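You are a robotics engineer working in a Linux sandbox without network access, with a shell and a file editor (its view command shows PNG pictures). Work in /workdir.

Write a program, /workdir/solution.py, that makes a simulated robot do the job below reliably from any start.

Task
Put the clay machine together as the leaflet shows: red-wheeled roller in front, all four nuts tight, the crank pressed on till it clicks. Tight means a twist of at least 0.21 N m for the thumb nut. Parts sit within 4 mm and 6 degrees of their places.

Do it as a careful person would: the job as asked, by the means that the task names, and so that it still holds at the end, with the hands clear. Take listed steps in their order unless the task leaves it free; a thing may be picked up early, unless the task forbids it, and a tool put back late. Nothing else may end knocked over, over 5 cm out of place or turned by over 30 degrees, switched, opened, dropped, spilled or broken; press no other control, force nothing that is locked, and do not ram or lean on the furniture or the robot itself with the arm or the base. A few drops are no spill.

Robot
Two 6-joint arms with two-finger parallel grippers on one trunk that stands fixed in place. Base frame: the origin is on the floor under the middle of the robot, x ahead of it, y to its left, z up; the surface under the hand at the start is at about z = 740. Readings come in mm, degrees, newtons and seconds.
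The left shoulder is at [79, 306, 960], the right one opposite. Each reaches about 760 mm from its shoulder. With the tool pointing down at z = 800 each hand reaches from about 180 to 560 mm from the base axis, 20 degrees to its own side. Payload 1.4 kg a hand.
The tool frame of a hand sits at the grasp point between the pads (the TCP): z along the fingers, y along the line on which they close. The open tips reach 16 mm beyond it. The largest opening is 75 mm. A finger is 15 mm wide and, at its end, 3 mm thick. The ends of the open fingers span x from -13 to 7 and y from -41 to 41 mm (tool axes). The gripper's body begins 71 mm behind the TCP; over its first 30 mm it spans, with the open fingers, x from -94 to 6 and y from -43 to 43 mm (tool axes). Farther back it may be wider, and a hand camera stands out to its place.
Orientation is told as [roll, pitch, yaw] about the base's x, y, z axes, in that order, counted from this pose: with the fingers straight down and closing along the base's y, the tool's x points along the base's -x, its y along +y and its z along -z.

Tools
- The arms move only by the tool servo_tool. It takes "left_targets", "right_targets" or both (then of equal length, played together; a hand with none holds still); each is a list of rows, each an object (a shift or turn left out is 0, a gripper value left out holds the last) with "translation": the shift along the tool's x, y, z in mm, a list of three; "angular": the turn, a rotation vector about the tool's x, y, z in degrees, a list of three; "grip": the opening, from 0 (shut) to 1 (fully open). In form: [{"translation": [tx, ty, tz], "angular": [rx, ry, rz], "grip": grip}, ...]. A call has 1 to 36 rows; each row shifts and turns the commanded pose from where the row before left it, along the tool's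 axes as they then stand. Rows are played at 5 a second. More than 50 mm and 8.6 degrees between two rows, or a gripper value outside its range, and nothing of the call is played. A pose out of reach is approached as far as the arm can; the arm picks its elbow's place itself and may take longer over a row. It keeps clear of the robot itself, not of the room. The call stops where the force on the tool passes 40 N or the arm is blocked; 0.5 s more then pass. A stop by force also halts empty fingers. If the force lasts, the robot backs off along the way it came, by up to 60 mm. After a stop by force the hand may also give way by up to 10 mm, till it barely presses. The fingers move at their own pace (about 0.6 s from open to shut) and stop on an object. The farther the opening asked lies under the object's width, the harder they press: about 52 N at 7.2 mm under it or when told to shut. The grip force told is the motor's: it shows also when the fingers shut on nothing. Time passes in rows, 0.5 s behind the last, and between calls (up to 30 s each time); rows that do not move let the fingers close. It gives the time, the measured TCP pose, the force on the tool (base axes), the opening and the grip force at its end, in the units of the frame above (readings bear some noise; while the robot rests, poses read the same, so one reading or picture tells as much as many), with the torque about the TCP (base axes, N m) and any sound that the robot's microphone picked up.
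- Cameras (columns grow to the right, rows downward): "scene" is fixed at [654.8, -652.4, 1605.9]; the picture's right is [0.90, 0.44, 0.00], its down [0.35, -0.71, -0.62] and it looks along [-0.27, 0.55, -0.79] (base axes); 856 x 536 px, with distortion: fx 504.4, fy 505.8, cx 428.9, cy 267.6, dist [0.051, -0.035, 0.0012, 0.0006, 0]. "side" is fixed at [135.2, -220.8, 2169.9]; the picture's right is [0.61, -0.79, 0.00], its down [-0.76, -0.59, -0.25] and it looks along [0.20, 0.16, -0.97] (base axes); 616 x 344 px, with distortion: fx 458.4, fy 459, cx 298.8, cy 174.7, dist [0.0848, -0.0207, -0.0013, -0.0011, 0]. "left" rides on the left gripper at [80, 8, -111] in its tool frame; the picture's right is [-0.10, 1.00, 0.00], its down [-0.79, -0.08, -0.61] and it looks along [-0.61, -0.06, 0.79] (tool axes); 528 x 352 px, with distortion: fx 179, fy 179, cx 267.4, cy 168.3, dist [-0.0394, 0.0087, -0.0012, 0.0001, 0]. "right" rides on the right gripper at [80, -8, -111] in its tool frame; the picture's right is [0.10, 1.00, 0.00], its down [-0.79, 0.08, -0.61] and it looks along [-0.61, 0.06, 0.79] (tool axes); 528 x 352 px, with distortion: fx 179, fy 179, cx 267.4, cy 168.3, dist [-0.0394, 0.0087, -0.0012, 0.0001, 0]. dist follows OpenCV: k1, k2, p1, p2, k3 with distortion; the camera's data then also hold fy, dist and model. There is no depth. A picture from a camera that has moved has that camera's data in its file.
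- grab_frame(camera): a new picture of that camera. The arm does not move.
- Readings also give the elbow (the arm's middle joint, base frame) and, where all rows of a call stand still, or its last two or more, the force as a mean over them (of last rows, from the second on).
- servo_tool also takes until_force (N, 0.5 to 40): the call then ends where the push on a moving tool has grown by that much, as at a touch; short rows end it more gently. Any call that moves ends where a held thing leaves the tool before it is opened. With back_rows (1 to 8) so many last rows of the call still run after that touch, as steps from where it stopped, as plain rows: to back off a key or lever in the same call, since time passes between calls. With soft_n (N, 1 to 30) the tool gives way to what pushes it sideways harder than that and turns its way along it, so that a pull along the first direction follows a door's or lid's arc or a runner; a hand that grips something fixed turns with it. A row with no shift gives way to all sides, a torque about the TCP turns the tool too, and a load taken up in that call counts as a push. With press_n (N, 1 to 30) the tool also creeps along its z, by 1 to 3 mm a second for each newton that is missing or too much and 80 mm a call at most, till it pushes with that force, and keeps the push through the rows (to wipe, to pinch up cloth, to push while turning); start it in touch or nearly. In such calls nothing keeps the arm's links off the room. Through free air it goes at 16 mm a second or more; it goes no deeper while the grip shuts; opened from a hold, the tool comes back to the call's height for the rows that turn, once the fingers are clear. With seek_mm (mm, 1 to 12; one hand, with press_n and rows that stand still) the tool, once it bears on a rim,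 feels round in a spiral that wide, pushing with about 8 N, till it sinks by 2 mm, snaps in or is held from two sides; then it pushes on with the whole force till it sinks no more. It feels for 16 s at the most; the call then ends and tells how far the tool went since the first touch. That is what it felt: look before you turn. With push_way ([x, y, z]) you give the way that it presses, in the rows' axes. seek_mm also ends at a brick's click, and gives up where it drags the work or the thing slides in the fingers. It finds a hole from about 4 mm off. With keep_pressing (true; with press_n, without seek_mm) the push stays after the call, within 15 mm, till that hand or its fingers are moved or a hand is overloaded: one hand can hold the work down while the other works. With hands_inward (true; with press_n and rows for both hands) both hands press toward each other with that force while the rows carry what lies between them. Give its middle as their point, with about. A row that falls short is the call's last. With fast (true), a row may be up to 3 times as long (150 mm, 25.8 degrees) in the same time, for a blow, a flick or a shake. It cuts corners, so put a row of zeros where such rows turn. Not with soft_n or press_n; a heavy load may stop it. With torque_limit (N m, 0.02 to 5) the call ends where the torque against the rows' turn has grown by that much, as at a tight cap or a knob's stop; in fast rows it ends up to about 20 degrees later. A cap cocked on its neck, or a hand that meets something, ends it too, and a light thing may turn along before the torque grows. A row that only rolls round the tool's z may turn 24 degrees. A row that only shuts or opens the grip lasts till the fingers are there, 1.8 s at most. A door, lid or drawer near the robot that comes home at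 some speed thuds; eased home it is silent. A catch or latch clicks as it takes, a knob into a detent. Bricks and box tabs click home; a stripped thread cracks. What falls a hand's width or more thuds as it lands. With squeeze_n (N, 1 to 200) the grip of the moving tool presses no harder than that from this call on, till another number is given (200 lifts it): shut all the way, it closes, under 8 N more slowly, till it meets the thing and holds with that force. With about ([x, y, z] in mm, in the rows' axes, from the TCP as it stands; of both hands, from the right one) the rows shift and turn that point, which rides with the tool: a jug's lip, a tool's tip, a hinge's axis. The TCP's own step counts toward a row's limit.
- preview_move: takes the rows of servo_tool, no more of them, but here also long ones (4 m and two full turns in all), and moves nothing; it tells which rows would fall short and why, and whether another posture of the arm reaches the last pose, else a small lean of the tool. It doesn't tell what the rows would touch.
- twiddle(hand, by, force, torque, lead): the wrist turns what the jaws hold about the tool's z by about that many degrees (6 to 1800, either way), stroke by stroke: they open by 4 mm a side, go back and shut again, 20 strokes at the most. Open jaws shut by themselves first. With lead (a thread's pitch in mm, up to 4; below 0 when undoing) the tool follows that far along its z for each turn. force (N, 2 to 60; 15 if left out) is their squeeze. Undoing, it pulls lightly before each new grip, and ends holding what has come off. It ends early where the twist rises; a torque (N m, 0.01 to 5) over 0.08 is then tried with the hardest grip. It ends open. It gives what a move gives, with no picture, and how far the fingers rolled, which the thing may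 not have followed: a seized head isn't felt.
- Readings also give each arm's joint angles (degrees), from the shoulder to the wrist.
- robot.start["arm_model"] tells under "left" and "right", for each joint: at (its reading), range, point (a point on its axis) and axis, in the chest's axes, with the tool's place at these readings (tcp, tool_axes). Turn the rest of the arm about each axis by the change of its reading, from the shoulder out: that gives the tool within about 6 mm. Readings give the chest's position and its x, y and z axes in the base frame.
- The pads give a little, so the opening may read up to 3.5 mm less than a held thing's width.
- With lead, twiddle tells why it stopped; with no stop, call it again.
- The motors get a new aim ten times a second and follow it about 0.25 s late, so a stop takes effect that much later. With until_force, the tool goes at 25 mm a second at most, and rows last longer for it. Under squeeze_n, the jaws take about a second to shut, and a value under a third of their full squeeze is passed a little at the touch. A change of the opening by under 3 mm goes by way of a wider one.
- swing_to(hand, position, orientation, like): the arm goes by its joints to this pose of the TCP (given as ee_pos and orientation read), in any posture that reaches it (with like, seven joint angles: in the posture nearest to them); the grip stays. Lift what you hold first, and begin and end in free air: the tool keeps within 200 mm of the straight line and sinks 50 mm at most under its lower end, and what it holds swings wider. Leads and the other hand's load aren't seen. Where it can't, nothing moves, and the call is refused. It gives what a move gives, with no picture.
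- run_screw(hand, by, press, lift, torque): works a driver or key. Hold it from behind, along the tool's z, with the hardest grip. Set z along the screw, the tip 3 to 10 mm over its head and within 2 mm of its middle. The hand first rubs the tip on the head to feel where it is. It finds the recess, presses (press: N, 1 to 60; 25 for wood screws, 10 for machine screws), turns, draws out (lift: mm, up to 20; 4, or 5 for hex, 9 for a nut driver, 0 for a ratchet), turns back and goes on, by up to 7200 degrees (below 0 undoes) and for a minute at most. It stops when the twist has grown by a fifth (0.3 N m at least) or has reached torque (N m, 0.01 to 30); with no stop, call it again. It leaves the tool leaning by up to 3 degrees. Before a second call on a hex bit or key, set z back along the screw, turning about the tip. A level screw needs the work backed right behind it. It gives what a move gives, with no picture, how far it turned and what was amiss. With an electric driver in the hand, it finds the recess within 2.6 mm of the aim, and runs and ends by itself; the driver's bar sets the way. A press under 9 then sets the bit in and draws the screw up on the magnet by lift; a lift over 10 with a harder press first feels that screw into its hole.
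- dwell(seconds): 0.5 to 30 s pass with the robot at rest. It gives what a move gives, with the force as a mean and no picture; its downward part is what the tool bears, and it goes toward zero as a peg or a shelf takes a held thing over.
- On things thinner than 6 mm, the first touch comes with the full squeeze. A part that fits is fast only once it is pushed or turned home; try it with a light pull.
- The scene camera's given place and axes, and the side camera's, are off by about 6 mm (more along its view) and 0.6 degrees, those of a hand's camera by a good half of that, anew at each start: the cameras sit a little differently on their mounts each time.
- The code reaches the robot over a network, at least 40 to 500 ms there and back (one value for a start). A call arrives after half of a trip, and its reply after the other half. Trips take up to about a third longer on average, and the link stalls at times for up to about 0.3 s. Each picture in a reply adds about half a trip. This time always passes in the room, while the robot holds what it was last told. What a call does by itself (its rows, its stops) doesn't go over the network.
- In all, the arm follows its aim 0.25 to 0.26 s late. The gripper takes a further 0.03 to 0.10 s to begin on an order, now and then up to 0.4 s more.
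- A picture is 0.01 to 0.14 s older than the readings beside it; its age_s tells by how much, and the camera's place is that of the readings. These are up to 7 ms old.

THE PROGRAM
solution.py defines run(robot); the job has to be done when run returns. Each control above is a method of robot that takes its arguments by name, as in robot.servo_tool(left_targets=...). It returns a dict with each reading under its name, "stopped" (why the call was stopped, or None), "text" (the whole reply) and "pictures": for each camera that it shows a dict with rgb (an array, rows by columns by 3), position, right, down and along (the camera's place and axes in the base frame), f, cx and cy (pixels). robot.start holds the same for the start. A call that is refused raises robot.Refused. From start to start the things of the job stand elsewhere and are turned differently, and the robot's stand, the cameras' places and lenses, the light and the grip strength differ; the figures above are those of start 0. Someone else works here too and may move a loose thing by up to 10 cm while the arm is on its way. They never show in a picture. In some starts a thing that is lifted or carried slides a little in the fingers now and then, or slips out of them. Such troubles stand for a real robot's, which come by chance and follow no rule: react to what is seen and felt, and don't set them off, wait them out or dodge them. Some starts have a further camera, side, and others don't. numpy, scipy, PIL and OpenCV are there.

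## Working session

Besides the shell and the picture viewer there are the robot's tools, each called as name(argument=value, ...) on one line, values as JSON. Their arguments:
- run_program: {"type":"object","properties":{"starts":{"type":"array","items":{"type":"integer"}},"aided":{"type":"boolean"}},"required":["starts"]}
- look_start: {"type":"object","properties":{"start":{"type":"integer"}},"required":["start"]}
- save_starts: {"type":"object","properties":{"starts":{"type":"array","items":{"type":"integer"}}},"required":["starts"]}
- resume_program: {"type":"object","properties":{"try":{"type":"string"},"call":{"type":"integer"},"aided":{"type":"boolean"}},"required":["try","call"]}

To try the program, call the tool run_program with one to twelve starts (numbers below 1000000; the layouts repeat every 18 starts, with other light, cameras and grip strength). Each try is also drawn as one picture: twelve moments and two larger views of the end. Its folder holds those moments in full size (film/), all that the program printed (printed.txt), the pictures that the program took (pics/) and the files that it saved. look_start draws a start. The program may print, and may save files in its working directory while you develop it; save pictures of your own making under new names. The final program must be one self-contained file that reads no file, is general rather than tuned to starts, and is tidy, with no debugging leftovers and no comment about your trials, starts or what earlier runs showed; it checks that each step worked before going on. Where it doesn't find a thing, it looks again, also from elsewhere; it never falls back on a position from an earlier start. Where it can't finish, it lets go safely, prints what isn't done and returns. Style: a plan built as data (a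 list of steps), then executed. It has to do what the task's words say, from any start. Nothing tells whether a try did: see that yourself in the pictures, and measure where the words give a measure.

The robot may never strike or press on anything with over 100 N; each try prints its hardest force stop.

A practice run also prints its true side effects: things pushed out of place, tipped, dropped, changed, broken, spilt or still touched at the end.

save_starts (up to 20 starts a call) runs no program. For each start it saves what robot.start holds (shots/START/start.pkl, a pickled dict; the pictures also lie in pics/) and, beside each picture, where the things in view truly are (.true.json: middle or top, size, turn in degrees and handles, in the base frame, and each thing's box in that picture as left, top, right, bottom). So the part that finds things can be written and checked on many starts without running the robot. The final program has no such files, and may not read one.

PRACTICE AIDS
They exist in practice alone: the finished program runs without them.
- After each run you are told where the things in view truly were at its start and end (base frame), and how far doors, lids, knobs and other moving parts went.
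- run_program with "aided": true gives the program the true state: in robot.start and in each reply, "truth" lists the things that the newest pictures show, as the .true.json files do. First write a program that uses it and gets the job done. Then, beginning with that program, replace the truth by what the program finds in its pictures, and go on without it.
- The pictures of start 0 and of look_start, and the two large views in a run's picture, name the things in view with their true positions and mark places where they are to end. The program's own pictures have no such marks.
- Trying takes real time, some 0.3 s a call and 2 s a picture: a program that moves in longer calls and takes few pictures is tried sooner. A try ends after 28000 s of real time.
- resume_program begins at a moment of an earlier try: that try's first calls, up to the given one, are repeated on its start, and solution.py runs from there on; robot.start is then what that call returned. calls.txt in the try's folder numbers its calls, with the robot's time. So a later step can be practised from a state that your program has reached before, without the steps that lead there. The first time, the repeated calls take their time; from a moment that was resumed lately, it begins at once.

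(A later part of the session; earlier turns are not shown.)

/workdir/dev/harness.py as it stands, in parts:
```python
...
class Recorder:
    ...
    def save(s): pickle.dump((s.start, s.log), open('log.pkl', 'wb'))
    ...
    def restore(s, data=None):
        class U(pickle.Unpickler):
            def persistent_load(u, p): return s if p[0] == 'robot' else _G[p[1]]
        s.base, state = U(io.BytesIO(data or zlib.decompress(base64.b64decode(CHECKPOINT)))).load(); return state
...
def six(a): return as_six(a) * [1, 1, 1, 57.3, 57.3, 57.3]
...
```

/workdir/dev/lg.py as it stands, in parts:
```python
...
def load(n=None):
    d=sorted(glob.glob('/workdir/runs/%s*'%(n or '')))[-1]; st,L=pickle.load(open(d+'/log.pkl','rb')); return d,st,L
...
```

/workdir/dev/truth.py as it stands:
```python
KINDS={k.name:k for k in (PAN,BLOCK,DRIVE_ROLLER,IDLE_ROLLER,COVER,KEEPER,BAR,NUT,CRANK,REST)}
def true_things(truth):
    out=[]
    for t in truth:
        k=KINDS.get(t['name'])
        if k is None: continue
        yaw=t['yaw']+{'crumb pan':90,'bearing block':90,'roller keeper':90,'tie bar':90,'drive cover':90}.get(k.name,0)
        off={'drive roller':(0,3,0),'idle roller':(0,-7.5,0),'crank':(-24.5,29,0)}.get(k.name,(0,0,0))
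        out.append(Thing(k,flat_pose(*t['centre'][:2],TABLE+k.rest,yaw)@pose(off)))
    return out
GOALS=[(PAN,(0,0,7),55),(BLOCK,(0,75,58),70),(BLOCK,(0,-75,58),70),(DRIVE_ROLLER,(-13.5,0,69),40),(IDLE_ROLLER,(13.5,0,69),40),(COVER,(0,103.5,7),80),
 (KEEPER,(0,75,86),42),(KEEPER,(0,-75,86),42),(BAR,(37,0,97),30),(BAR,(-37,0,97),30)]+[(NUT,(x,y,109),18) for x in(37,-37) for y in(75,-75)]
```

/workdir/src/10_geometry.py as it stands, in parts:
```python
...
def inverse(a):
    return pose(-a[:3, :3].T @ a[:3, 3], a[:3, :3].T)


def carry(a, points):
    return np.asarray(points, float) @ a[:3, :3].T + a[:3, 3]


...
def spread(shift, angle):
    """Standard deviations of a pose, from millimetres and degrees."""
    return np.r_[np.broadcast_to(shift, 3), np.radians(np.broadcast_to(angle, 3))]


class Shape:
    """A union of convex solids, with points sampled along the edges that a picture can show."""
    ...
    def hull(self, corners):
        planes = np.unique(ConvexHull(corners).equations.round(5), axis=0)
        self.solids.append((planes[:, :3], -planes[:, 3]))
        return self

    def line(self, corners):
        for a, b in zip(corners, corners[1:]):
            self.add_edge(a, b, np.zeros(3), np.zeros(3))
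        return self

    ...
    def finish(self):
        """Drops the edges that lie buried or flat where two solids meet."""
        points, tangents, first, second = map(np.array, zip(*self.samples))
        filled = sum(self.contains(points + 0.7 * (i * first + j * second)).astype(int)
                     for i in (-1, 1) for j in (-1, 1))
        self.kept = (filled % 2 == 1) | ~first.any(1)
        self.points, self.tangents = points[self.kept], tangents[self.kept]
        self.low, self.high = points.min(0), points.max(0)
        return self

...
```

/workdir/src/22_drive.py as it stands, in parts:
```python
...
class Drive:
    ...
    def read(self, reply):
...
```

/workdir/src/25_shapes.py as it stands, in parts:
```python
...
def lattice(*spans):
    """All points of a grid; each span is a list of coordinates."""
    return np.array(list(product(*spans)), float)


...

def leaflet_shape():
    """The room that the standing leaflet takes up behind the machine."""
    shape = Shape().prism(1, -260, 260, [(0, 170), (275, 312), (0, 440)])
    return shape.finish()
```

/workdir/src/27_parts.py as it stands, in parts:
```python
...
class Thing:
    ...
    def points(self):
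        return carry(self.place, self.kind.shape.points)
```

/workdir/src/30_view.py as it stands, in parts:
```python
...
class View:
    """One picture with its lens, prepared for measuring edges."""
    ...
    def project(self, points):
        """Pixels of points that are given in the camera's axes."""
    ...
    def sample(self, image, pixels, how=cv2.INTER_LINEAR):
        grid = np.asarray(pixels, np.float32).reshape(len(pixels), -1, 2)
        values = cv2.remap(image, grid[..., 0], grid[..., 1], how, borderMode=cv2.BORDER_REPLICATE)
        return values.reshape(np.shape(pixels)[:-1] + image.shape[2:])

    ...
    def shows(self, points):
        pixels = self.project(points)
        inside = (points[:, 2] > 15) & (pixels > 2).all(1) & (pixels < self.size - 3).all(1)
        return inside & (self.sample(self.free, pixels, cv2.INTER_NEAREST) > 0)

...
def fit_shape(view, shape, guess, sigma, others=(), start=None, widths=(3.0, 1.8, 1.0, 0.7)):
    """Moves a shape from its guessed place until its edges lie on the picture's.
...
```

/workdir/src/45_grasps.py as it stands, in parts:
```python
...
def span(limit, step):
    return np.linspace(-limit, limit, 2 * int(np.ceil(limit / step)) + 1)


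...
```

run_program(starts=[0,3,5,9,13,15], aided=true)

```text
start 0: the program ran to its end; ended at 79 s after 25 calls; force stops 0; side effects: none; picture: runs/024_start0/film.png
truly, at the start (base frame, mm): crumb pan middle [394.0, -412.0, 750.0], turned -83.0 degrees; bearing block middle [362.0, 270.0, 754.0], turned -31.0 degrees; roller keeper middle [683.0, -199.0, 752.0], turned 172.0 degrees; tie bar middle [470.0, -375.0, 746.0], turned -92.0 degrees; bearing block middle [504.0, 146.0, 754.0], turned 70.0 degrees; roller keeper middle [670.0, 91.0, 752.0], turned 176.0 degrees; tie bar middle [513.0, -297.0, 746.0], turned 94.0 degrees; drive roller middle [380.0, -182.0, 760.0], turned 4.0 degrees; idle roller middle [440.0, -168.0, 760.0], turned 4.0 degrees; drive cover middle [555.0, 279.0, 791.0], turned 79.0 degrees; crank middle [609.0, -342.0, 750.0], turned -29.0 degrees; thumb nut middle [461.0, 215.0, 748.0], turned -126.0 degrees; thumb nut middle [330.0, 3.0, 748.0], turned -159.0 degrees; thumb nut middle [465.0, 85.0, 748.0], turned -23.0 degrees; thumb nut middle [610.0, 55.0, 748.0], turned -77.0 degrees; roller rest middle [411.0, -176.0, 747.0], turned -86.0 degrees
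truly, at the end (base frame, mm): crumb pan middle [394.0, -412.0, 750.0], turned -83.0 degrees; bearing block middle [362.0, 270.0, 754.0], turned -31.0 degrees; roller keeper middle [683.0, -199.0, 752.0], turned 172.0 degrees; tie bar middle [470.0, -375.0, 746.0], turned -92.0 degrees; bearing block middle [504.0, 146.0, 754.0], turned 70.0 degrees; roller keeper middle [670.0, 91.0, 752.0], turned 176.0 degrees; tie bar middle [513.0, -297.0, 746.0], turned 94.0 degrees; drive roller middle [380.0, -182.0, 760.0], turned 4.0 degrees; idle roller middle [440.0, -168.0, 760.0], turned 4.0 degrees; drive cover middle [555.0, 279.0, 791.0], turned 79.0 degrees; crank middle [609.0, -342.0, 750.0], turned -29.0 degrees; thumb nut middle [461.0, 215.0, 748.0], turned -126.0 degrees; thumb nut middle [330.0, 3.0, 748.0], turned -159.0 degrees; thumb nut middle [465.0, 85.0, 748.0], turned -23.0 degrees; thumb nut middle [610.0, 55.0, 748.0], turned -77.0 degrees; roller rest middle [411.0, -176.0, 747.0], turned -86.0 degrees
checkpoint views call 25
[ 548.29 -106.85    0.09] [[0.68, 652.0], [0.58, 982.0], [0.67, 758.0], [0.0, 0.0], [0.67, 949.0], [0.59, 947.0], [0.59, 750.0], [0.63, 1069.0], [0.0, 0.0], [0.61, 1011.0]] wall 1222.900866508484 1298.9725596904755

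start 3: the program ran to its end; ended at 48 s after 18 calls; force stops 0; side effects: none; picture: runs/024_start3/film.png
truly, at the start (base frame, mm): crumb pan middle [441.0, 188.0, 750.0], turned 147.0 degrees; bearing block middle [32.0, 551.0, 754.0], turned 68.0 degrees; roller keeper middle [239.0, 696.0, 752.0], turned -180.0 degrees; tie bar middle [553.0, 406.0, 746.0], turned 94.0 degrees; bearing block middle [378.0, 633.0, 754.0], turned -160.0 degrees; roller keeper middle [169.0, 644.0, 752.0], turned -151.0 degrees; tie bar middle [586.0, 206.0, 746.0], turned 140.0 degrees; drive roller middle [259.0, 313.0, 760.0], turned 47.0 degrees; idle roller middle [293.0, 363.0, 760.0], turned 47.0 degrees; drive cover middle [132.0, 475.0, 791.0], turned -28.0 degrees; crank middle [648.0, 288.0, 750.0], turned 30.0 degrees; thumb nut middle [120.0, 562.0, 748.0], turned -6.0 degrees; thumb nut middle [182.0, 436.0, 748.0], turned -48.0 degrees; thumb nut middle [120.0, 734.0, 748.0], turned 99.0 degrees; thumb nut middle [282.0, 592.0, 748.0], turned -17.0 degrees; roller rest middle [277.0, 338.0, 747.0], turned -43.0 degrees
truly, at the end (base frame, mm): crumb pan middle [441.0, 188.0, 750.0], turned 147.0 degrees; bearing block middle [32.0, 551.0, 754.0], turned 68.0 degrees; tie bar middle [553.0, 406.0, 746.0], turned 94.0 degrees; bearing block middle [378.0, 633.0, 754.0], turned -160.0 degrees; tie bar middle [586.0, 206.0, 746.0], turned 140.0 degrees; drive roller middle [259.0, 313.0, 760.0], turned 47.0 degrees; idle roller middle [293.0, 363.0, 760.0], turned 47.0 degrees; drive cover middle [132.0, 475.0, 791.0], turned -28.0 degrees; crank middle [648.0, 288.0, 750.0], turned 30.0 degrees; thumb nut middle [120.0, 562.0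, 748.0], turned -6.0 degrees; thumb nut middle [182.0, 436.0, 748.0], turned -48.0 degrees; roller rest middle [277.0, 338.0, 747.0], turned -43.0 degrees; stepping stone middle [838.0, 81.0, 747.0], turned -45.0 degrees; stepping stone middle [880.0, 124.0, 747.0], turned -45.0 degrees; leaflet middle [631.0, 671.0, 873.0], turned -36.0 degrees
checkpoint views call 18
[398.05 455.67  45.18] [[0.69, 998.0], [0.61, 915.0], [0.68, 771.0], [0.0, 0.0], [0.69, 1088.0], [0.0, 0.0], [0.0, 0.0]] wall 1198.170749425888 1256.5158739089966

start 5: the program ran to its end; ended at 76 s after 25 calls; force stops 0; side effects: none; picture: runs/024_start5/film.png
truly, at the start (base frame, mm): crumb pan middle [386.0, -314.0, 750.0], turned -149.0 degrees; bearing block middle [521.0, 402.0, 754.0], turned 66.0 degrees; roller keeper middle [432.0, 139.0, 752.0], turned 118.0 degrees; tie bar middle [488.0, -282.0, 746.0], turned -87.0 degrees; bearing block middle [454.0, 257.0, 754.0], turned 80.0 degrees; roller keeper middle [494.0, 328.0, 752.0], turned -95.0 degrees; tie bar middle [545.0, -243.0, 746.0], turned 77.0 degrees; drive roller middle [371.0, -39.0, 760.0], turned 13.0 degrees; idle roller middle [427.0, -15.0, 760.0], turned 13.0 degrees; drive cover middle [737.0, 368.0, 791.0], turned 52.0 degrees; crank middle [637.0, -300.0, 750.0], turned 28.0 degrees; thumb nut middle [320.0, 243.0, 748.0], turned -82.0 degrees; thumb nut middle [334.0, 154.0, 748.0], turned 129.0 degrees; thumb nut middle [570.0, 219.0, 748.0], turned 109.0 degrees; thumb nut middle [584.0, 167.0, 748.0], turned -164.0 degrees; roller rest middle [400.0, -28.0, 747.0], turned -76.0 degrees
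truly, at the end (base frame, mm): crumb pan middle [386.0, -314.0, 750.0], turned -149.0 degrees; bearing block middle [521.0, 402.0, 754.0], turned 66.0 degrees; roller keeper middle [432.0, 139.0, 752.0], turned 118.0 degrees; tie bar middle [488.0, -282.0, 746.0], turned -87.0 degrees; bearing block middle [454.0, 257.0, 754.0], turned 80.0 degrees; roller keeper middle [494.0, 328.0, 752.0], turned -95.0 degrees; tie bar middle [545.0, -243.0, 746.0], turned 77.0 degrees; drive roller middle [371.0, -39.0, 760.0], turned 13.0 degrees; idle roller middle [427.0, -15.0, 760.0], turned 13.0 degrees; drive cover middle [737.0, 368.0, 791.0], turned 52.0 degrees; crank middle [637.0, -300.0, 750.0], turned 28.0 degrees; thumb nut middle [320.0, 243.0, 748.0], turned -82.0 degrees; thumb nut middle [334.0, 154.0, 748.0], turned 129.0 degrees; thumb nut middle [570.0, 219.0, 748.0], turned 109.0 degrees; thumb nut middle [584.0, 167.0, 748.0], turned -164.0 degrees; roller rest middle [400.0, -28.0, 747.0], turned -76.0 degrees
checkpoint views call 25
[575.89  -5.23  -0.08] [[0.6, 870.0], [0.53, 955.0], [0.58, 738.0], [0.0, 0.0], [0.57, 1061.0], [0.62, 730.0], [0.67, 694.0], [0.65, 997.0], [0.0, 0.0], [0.66, 951.0]] wall 1226.161996603012 1299.7963902950287

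start 9: the program ran to its end; ended at 74 s after 25 calls; force stops 0; side effects: none; picture: runs/024_start9/film.png
truly, at the start (base frame, mm): crumb pan middle [364.0, -396.0, 750.0], turned 93.0 degrees; bearing block middle [445.0, 43.0, 754.0], turned -96.0 degrees; roller keeper middle [675.0, -115.0, 752.0], turned 140.0 degrees; tie bar middle [560.0, -300.0, 746.0], turned 176.0 degrees; bearing block middle [539.0, 269.0, 754.0], turned 99.0 degrees; roller keeper middle [610.0, -2.0, 752.0], turned -97.0 degrees; tie bar middle [495.0, -474.0, 746.0], turned 98.0 degrees; drive roller middle [349.0, -174.0, 760.0], turned -10.0 degrees; idle roller middle [410.0, -174.0, 760.0], turned -10.0 degrees; drive cover middle [652.0, 137.0, 791.0], turned 12.0 degrees; crank middle [634.0, -466.0, 750.0], turned 26.0 degrees; thumb nut middle [402.0, 169.0, 748.0], turned -62.0 degrees; thumb nut middle [476.0, -64.0, 748.0], turned -100.0 degrees; thumb nut middle [474.0, 204.0, 748.0], turned -55.0 degrees; thumb nut middle [590.0, 68.0, 748.0], turned -116.0 degrees; roller rest middle [380.0, -176.0, 747.0], turned -100.0 degrees
truly, at the end (base frame, mm): crumb pan middle [364.0, -396.0, 750.0], turned 93.0 degrees; bearing block middle [445.0, 43.0, 754.0], turned -96.0 degrees; roller keeper middle [675.0, -115.0, 752.0], turned 140.0 degrees; tie bar middle [560.0, -300.0, 746.0], turned 176.0 degrees; bearing block middle [539.0, 269.0, 754.0], turned 99.0 degrees; roller keeper middle [610.0, -2.0, 752.0], turned -97.0 degrees; tie bar middle [495.0, -474.0, 746.0], turned 98.0 degrees; drive roller middle [349.0, -174.0, 760.0], turned -10.0 degrees; idle roller middle [410.0, -174.0, 760.0], turned -10.0 degrees; drive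 cover middle [652.0, 137.0, 791.0], turned 12.0 degrees; crank middle [634.0, -466.0, 750.0], turned 26.0 degrees; thumb nut middle [402.0, 169.0, 748.0], turned -62.0 degrees; thumb nut middle [476.0, -64.0, 748.0], turned -100.0 degrees; thumb nut middle [474.0, 204.0, 748.0], turned -55.0 degrees; thumb nut middle [590.0, 68.0, 748.0], turned -116.0 degrees; roller rest middle [380.0, -176.0, 747.0], turned -100.0 degrees
checkpoint views call 25
[ 566.93 -146.51   -0.2 ] [[0.6, 460.0], [0.56, 1006.0], [0.65, 756.0], [0.0, 0.0], [0.66, 953.0], [0.62, 983.0], [0.64, 712.0], [0.64, 1002.0], [0.0, 0.0], [0.64, 872.0]] wall 1196.2741434574127 1282.4420268535614

start 13: the program ran to its end; ended at 74 s after 25 calls; force stops 0; side effects: none; picture: runs/024_start13/film.png
truly, at the start (base frame, mm): crumb pan middle [362.0, -458.0, 750.0], turned -33.0 degrees; bearing block middle [646.0, 185.0, 754.0], turned -28.0 degrees; roller keeper middle [616.0, -45.0, 752.0], turned 4.0 degrees; tie bar middle [540.0, -405.0, 746.0], turned 176.0 degrees; bearing block middle [388.0, 208.0, 754.0], turned -13.0 degrees; roller keeper middle [546.0, 143.0, 752.0], turned -58.0 degrees; tie bar middle [457.0, -213.0, 746.0], turned -19.0 degrees; drive roller middle [310.0, -69.0, 760.0], turned 13.0 degrees; idle roller middle [366.0, -45.0, 760.0], turned 13.0 degrees; drive cover middle [638.0, 290.0, 791.0], turned 22.0 degrees; crank middle [557.0, -328.0, 750.0], turned -33.0 degrees; thumb nut middle [288.0, 229.0, 748.0], turned 100.0 degrees; thumb nut middle [389.0, 92.0, 748.0], turned -89.0 degrees; thumb nut middle [492.0, 320.0, 748.0], turned -121.0 degrees; thumb nut middle [638.0, 102.0, 748.0], turned -70.0 degrees; roller rest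 middle [339.0, -58.0, 747.0], turned -77.0 degrees
truly, at the end (base frame, mm): crumb pan middle [362.0, -458.0, 750.0], turned -33.0 degrees; bearing block middle [646.0, 185.0, 754.0], turned -28.0 degrees; roller keeper middle [616.0, -45.0, 752.0], turned 4.0 degrees; tie bar middle [540.0, -405.0, 746.0], turned 176.0 degrees; bearing block middle [388.0, 208.0, 754.0], turned -13.0 degrees; roller keeper middle [546.0, 143.0, 752.0], turned -58.0 degrees; tie bar middle [457.0, -213.0, 746.0], turned -19.0 degrees; drive roller middle [310.0, -69.0, 760.0], turned 13.0 degrees; idle roller middle [366.0, -45.0, 760.0], turned 13.0 degrees; drive cover middle [638.0, 290.0, 791.0], turned 22.0 degrees; crank middle [557.0, -328.0, 750.0], turned -33.0 degrees; thumb nut middle [288.0, 229.0, 748.0], turned 100.0 degrees; thumb nut middle [389.0, 92.0, 748.0], turned -89.0 degrees; thumb nut middle [492.0, 320.0, 748.0], turned -121.0 degrees; thumb nut middle [638.0, 102.0, 748.0], turned -70.0 degrees; roller rest middle [339.0, -58.0, 747.0], turned -77.0 degrees
checkpoint views call 25
[501.64 -59.34  -0.26] [[0.53, 986.0], [0.54, 1040.0], [0.59, 772.0], [0.0, 0.0], [0.58, 911.0], [0.65, 916.0], [0.67, 685.0], [0.67, 1084.0], [0.0, 0.0], [0.67, 926.0]] wall 1198.0700602531433 1282.6875064373016

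start 15: the program ran to its end; ended at 74 s after 25 calls; force stops 0; side effects: none; picture: runs/024_start15/film.png
truly, at the start (base frame, mm): crumb pan middle [328.0, -198.0, 750.0], turned -40.0 degrees; bearing block middle [280.0, 446.0, 754.0], turned 13.0 degrees; roller keeper middle [608.0, -46.0, 752.0], turned -166.0 degrees; tie bar middle [436.0, -267.0, 746.0], turned -94.0 degrees; bearing block middle [520.0, 338.0, 754.0], turned -140.0 degrees; roller keeper middle [648.0, 336.0, 752.0], turned 62.0 degrees; tie bar middle [489.0, -279.0, 746.0], turned -83.0 degrees; drive roller middle [295.0, 20.0, 760.0], turned -12.0 degrees; idle roller middle [356.0, 18.0, 760.0], turned -12.0 degrees; drive cover middle [398.0, 299.0, 791.0], turned 62.0 degrees; crank middle [633.0, -166.0, 750.0], turned -32.0 degrees; thumb nut middle [301.0, 328.0, 748.0], turned -90.0 degrees; thumb nut middle [298.0, 248.0, 748.0], turned 128.0 degrees; thumb nut middle [665.0, 255.0, 748.0], turned -84.0 degrees; thumb nut middle [624.0, 148.0, 748.0], turned -59.0 degrees; roller rest middle [326.0, 18.0, 747.0], turned -102.0 degrees
truly, at the end (base frame, mm): crumb pan middle [328.0, -198.0, 750.0], turned -40.0 degrees; bearing block middle [280.0, 446.0, 754.0], turned 13.0 degrees; roller keeper middle [608.0, -46.0, 752.0], turned -166.0 degrees; tie bar middle [436.0, -267.0, 746.0], turned -94.0 degrees; bearing block middle [520.0, 338.0, 754.0], turned -140.0 degrees; roller keeper middle [648.0, 336.0, 752.0], turned 62.0 degrees; tie bar middle [489.0, -279.0, 746.0], turned -83.0 degrees; drive roller middle [295.0, 20.0, 760.0], turned -12.0 degrees; idle roller middle [356.0, 18.0, 760.0], turned -12.0 degrees; drive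 cover middle [398.0, 299.0, 791.0], turned 62.0 degrees; crank middle [633.0, -166.0, 750.0], turned -32.0 degrees; thumb nut middle [301.0, 328.0, 748.0], turned -90.0 degrees; thumb nut middle [298.0, 248.0, 748.0], turned 128.0 degrees; thumb nut middle [665.0, 255.0, 748.0], turned -84.0 degrees; thumb nut middle [624.0, 148.0, 748.0], turned -59.0 degrees; roller rest middle [326.0, 18.0, 747.0], turned -102.0 degrees
checkpoint views call 25
[510.96  39.96  -0.26] [[0.7, 994.0], [0.64, 989.0], [0.72, 757.0], [0.0, 0.0], [0.71, 1071.0], [0.62, 762.0], [0.65, 705.0], [0.61, 1063.0], [0.0, 0.0], [0.64, 817.0]] wall 1194.4216454029083 1279.486088514328
```

```bash
cd /workdir && cat > dev/sv.py <<'E'
exec(open('/workdir/dev/lg.py').read())
class Rb: start=None; Refused=None
def survey_data(d):
    st,L=pickle.load(open(d+'/log.pkl','rb')); r=Recorder(Rb); b,raw=r.restore(open(d+'/ck_views.pkl','rb').read()); views=[]
    for rgb,f,c,lens,cam,free in raw:
        v=View(dict(rgb=rgb,f=f[0],fy=f[1],cx=c[0],cy=c[1],dist=lens,right=cam[:3,0],down=cam[:3,1],along=cam[:3,2],position=cam[:3,3])); v.free=free; views.append(v)
    T={}
    for r in [st]+L:
        for t in r.get('truth',[]): T[t['name'],tuple(t['centre'])]=t
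    return b,views,list(T.values())
E
python - <<'E'
exec(open('/workdir/dev/sv.py').read())
from PIL import Image
b,V,T=survey_data('runs/024_start9')
ims=[cv2.resize(v.rgb,(528,352),interpolation=cv2.INTER_AREA) for v in V[2:]]
Image.fromarray(np.vstack([np.hstack(ims[i:i+3]) for i in (0,3,6,9)])).save('v/a.png')
print([t for t in T if t['name'] not in KINDS])
for s in (0,3,5,13,15): print([t for t in survey_data(f'runs/024_start{s}')[2] if t['name']=='leaflet'], six(survey_data(f'runs/024_start{s}')[0].frame.place))
E
```

```text
[{'name': 'leaflet', 'centre': [845.0, -234.0, 873.0], 'size': [420.0, 193.0, 265.0], 'yaw': -89.0, 'tilt': 0, 'foot_top_z': [740.0, 1005.0]}]
[{'name': 'leaflet', 'centre': [832.0, -80.0, 873.0], 'size': [420.0, 193.0, 265.0], 'yaw': -95.0, 'tilt': 0, 'foot_top_z': [740.0, 1005.0]}] [ 548.29 -106.85  740.      0.      0.      0.09]
[{'name': 'leaflet', 'centre': [631.0, 671.0, 873.0], 'size': [420.0, 193.0, 265.0], 'yaw': -36.0, 'tilt': 0, 'foot_top_z': [740.0, 1005.0]}] [398.05 455.67 740.     0.     0.    45.18]
[{'name': 'leaflet', 'centre': [791.0, -3.0, 873.0], 'size': [420.0, 193.0, 265.0], 'yaw': -91.0, 'tilt': 0, 'foot_top_z': [740.0, 1005.0]}] [575.89  -5.23 740.     0.     0.    -0.08]
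[{'name': 'leaflet', 'centre': [811.0, 69.0, 873.0], 'size': [420.0, 193.0, 265.0], 'yaw': -93.0, 'tilt': 0, 'foot_top_z': [740.0, 1005.0]}] [501.64 -59.34 740.     0.     0.    -0.26]
[{'name': 'leaflet', 'centre': [814.0, 120.0, 873.0], 'size': [420.0, 193.0, 265.0], 'yaw': -90.0, 'tilt': 0, 'foot_top_z': [740.0, 1005.0]}] [510.96  39.96 740.     0.     0.    -0.26]
```

View /workdir/v/a.png

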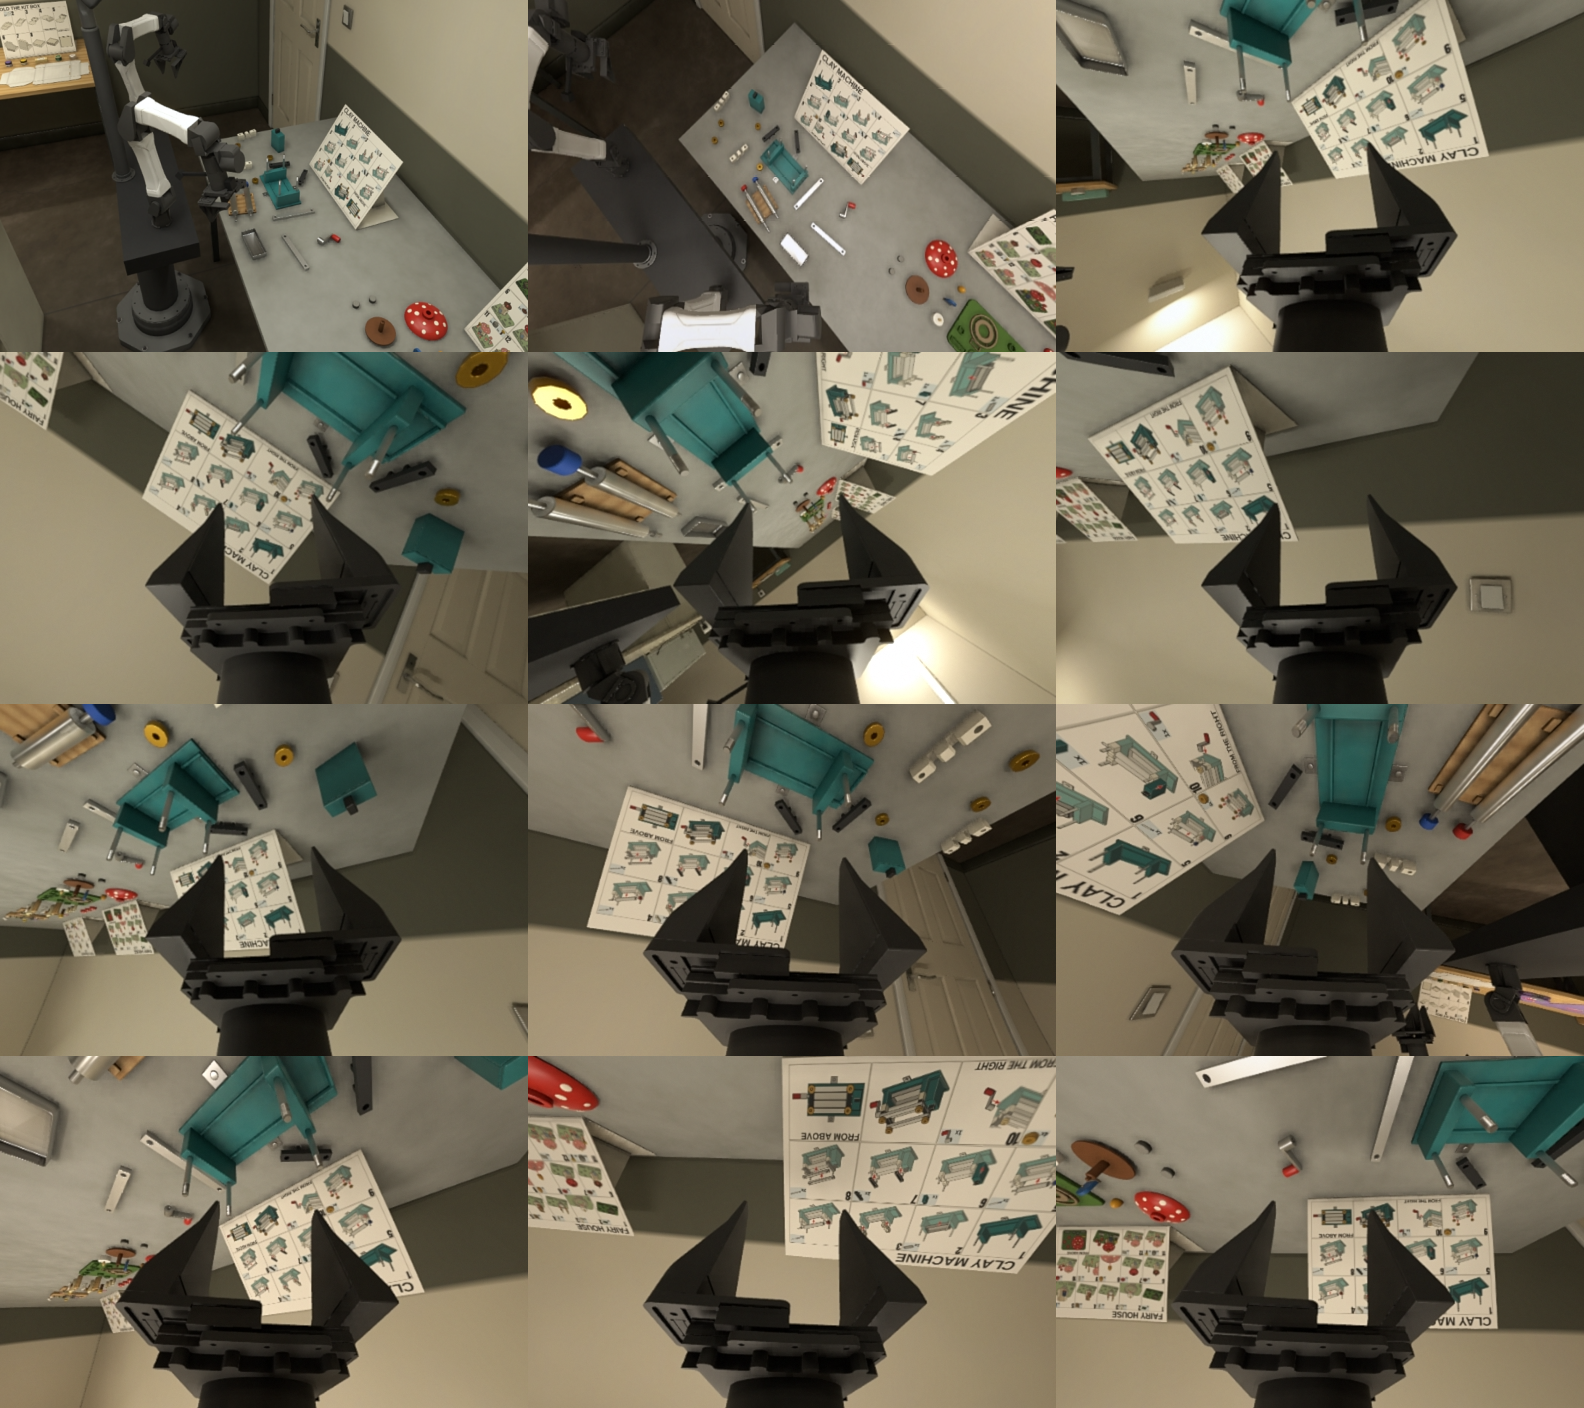

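```bash
cd /workdir && python - <<'E'
p='src/25_shapes.py'; s=open(p).read()
old=s[s.index("def leaflet_shape"):]
new='''def leaflet_shape():
    """The standing leaflet: the room that it takes up, and the outline of its face."""
    corners = np.array([(-96, -210, 0), (-96, 210, 0), (38, 210, 265), (38, -210, 265), (96, -210, 0), (96, 210, 0)])
    return Shape().hull(corners + (0.6, 0, 0)).line(corners[[0, 1, 2, 3, 0]]).finish()
'''
s=s.replace(old,new); open(p,'w').write(s)
p='src/10_geometry.py'; s=open(p).read()
s=s.replace('''        self.low, self.high = points.min(0), points.max(0)
''','''        self.low, self.high = points.min(0), points.max(0)
''')
open(p,'w').write(s)
E
cat > dev/d1.py <<'E'
exec(open('/workdir/dev/sv.py').read())
P={'crumb pan':[(0,0,1),(0,30,1),(0,-30,1)],'bearing block':[(x,0,28) for x in(-44,-27,0,27,44)],'roller keeper':[(x,0,11) for x in(-24,0,24)],'tie bar':[(0,y,12) for y in(-50,0,50)],
 'thumb nut':[(9,0,16),(-9,0,16),(0,9,16),(0,-9,16)],'drive cover':[(20,0,85),(-20,0,85)],'drive roller':[(0,96,4)],'idle roller':[(0,96,4)],'crank':[(49.5,-44,3)],'roller rest':[(0,0,7),(0,30,7),(0,-30,7)]}
R={}
for s in (0,3,5,9,13,15):
    b,V,T=survey_data(f'runs/024_start{s}'); things=true_things(T); off=[]
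    for v in V:
        back=inverse(v.camera); g=carry(back@b.frame.place,lattice(span(250,20),span(400,20),[0])); g=g[v.shows(g)]
        if len(g)<50: continue
        im=np.log(v.rgb.astype(np.float32)+8); tab=np.median(v.sample(im,v.project(g)),0)
        for t in things:
            f=fit_shape(v,t.kind.shape,back@t.place,spread([8,8,1],[.5,.5,2]),widths=(5,3,1.8,1,.7))
            res=np.linalg.norm(f.place[:3,3])/v.focal[0]
            if f.score>0.45:
                c=np.median(v.sample(im,v.project(carry(f.place,P[t.kind.name]))),0)-tab
                R.setdefault(t.kind.name,[]).append([c.mean(),c[0]-c[1],c[1]-c[2],f.score,res]); off.append((v.camera@f.place)[:2,3]-t.place[:2,3])
    print(s,np.median(off,0),np.std(off,0))
for k,a in R.items(): print(k,len(a),*[np.percentile(np.array(a)[:,i],[3,20,50,80,97]) for i in range(4)])
E
python dev/d1.py
```

```text
0 [-8.48  2.7 ] [5.33 2.42]
3 [-4.52 -3.4 ] [1.49 1.82]
5 [8.63 4.74] [7.46 7.6 ]
9 [5.62 9.53] [3.72 7.21]
13 [-6.41  0.79] [3.07 3.81]
15 [1.22 0.48] [1.7  1.31]
drive roller 16 [-1.17 -0.79 -0.62 -0.44 -0.19] [-0.01  0.08  0.94  1.    1.09] [-0.03  0.    0.04  0.05  0.1 ] [0.45 0.48 0.53 0.64 0.67]
drive cover 43 [-0.94 -0.72 -0.5  -0.41 -0.35] [-0.71 -0.66 -0.58 -0.51 -0.15] [-0.06 -0.05 -0.05 -0.03 -0.  ] [0.54 0.6  0.65 0.69 0.74]
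crank 42 [-1.07 -0.52 -0.27 -0.09  0.04] [0.04 0.56 0.75 0.98 1.1 ] [-0.03 -0.01  0.03  0.06  0.11] [0.46 0.48 0.53 0.57 0.66]
thumb nut 85 [-0.95 -0.77 -0.55 -0.29  0.22] [0.12 0.19 0.23 0.27 0.28] [0.46 0.62 0.75 0.95 1.08] [0.47 0.52 0.59 0.66 0.76]
roller rest 32 [-0.5  -0.32 -0.16  0.29  0.51] [-0.04  0.    0.04  0.12  0.18] [-0.06 -0.01  0.11  0.2   0.28] [0.45 0.47 0.55 0.62 0.69]
crumb pan 34 [-0.61 -0.32  0.    0.59  0.68] [-0.05 -0.02 -0.    0.01  0.03] [-0.14 -0.08 -0.02 -0.    0.02] [0.47 0.48 0.6  0.69 0.78]
bearing block 50 [-0.57  0.28  0.39  0.48  0.58] [-0.01  0.    0.01  0.02  0.03] [-0.    0.01  0.02  0.04  0.05] [0.47 0.54 0.59 0.64 0.75]
roller keeper 82 [-1.02 -0.93 -0.84 -0.68 -0.19] [-0.03 -0.01 -0.01  0.    0.02] [-0.06 -0.04 -0.03 -0.02 -0.01] [0.46 0.57 0.66 0.72 0.77]
tie bar 70 [0.   0.2  0.4  0.59 0.7 ] [-0.06 -0.02  0.    0.02  0.03] [-0.13 -0.08 -0.03 -0.    0.02] [0.47 0.54 0.65 0.75 0.8 ]
idle roller 22 [-0.97 -0.65 -0.49 -0.28  0.18] [-0.49 -0.4  -0.33 -0.11 -0.  ] [-0.7  -0.64 -0.58 -0.31  0.01] [0.46 0.47 0.53 0.63 0.69]
```

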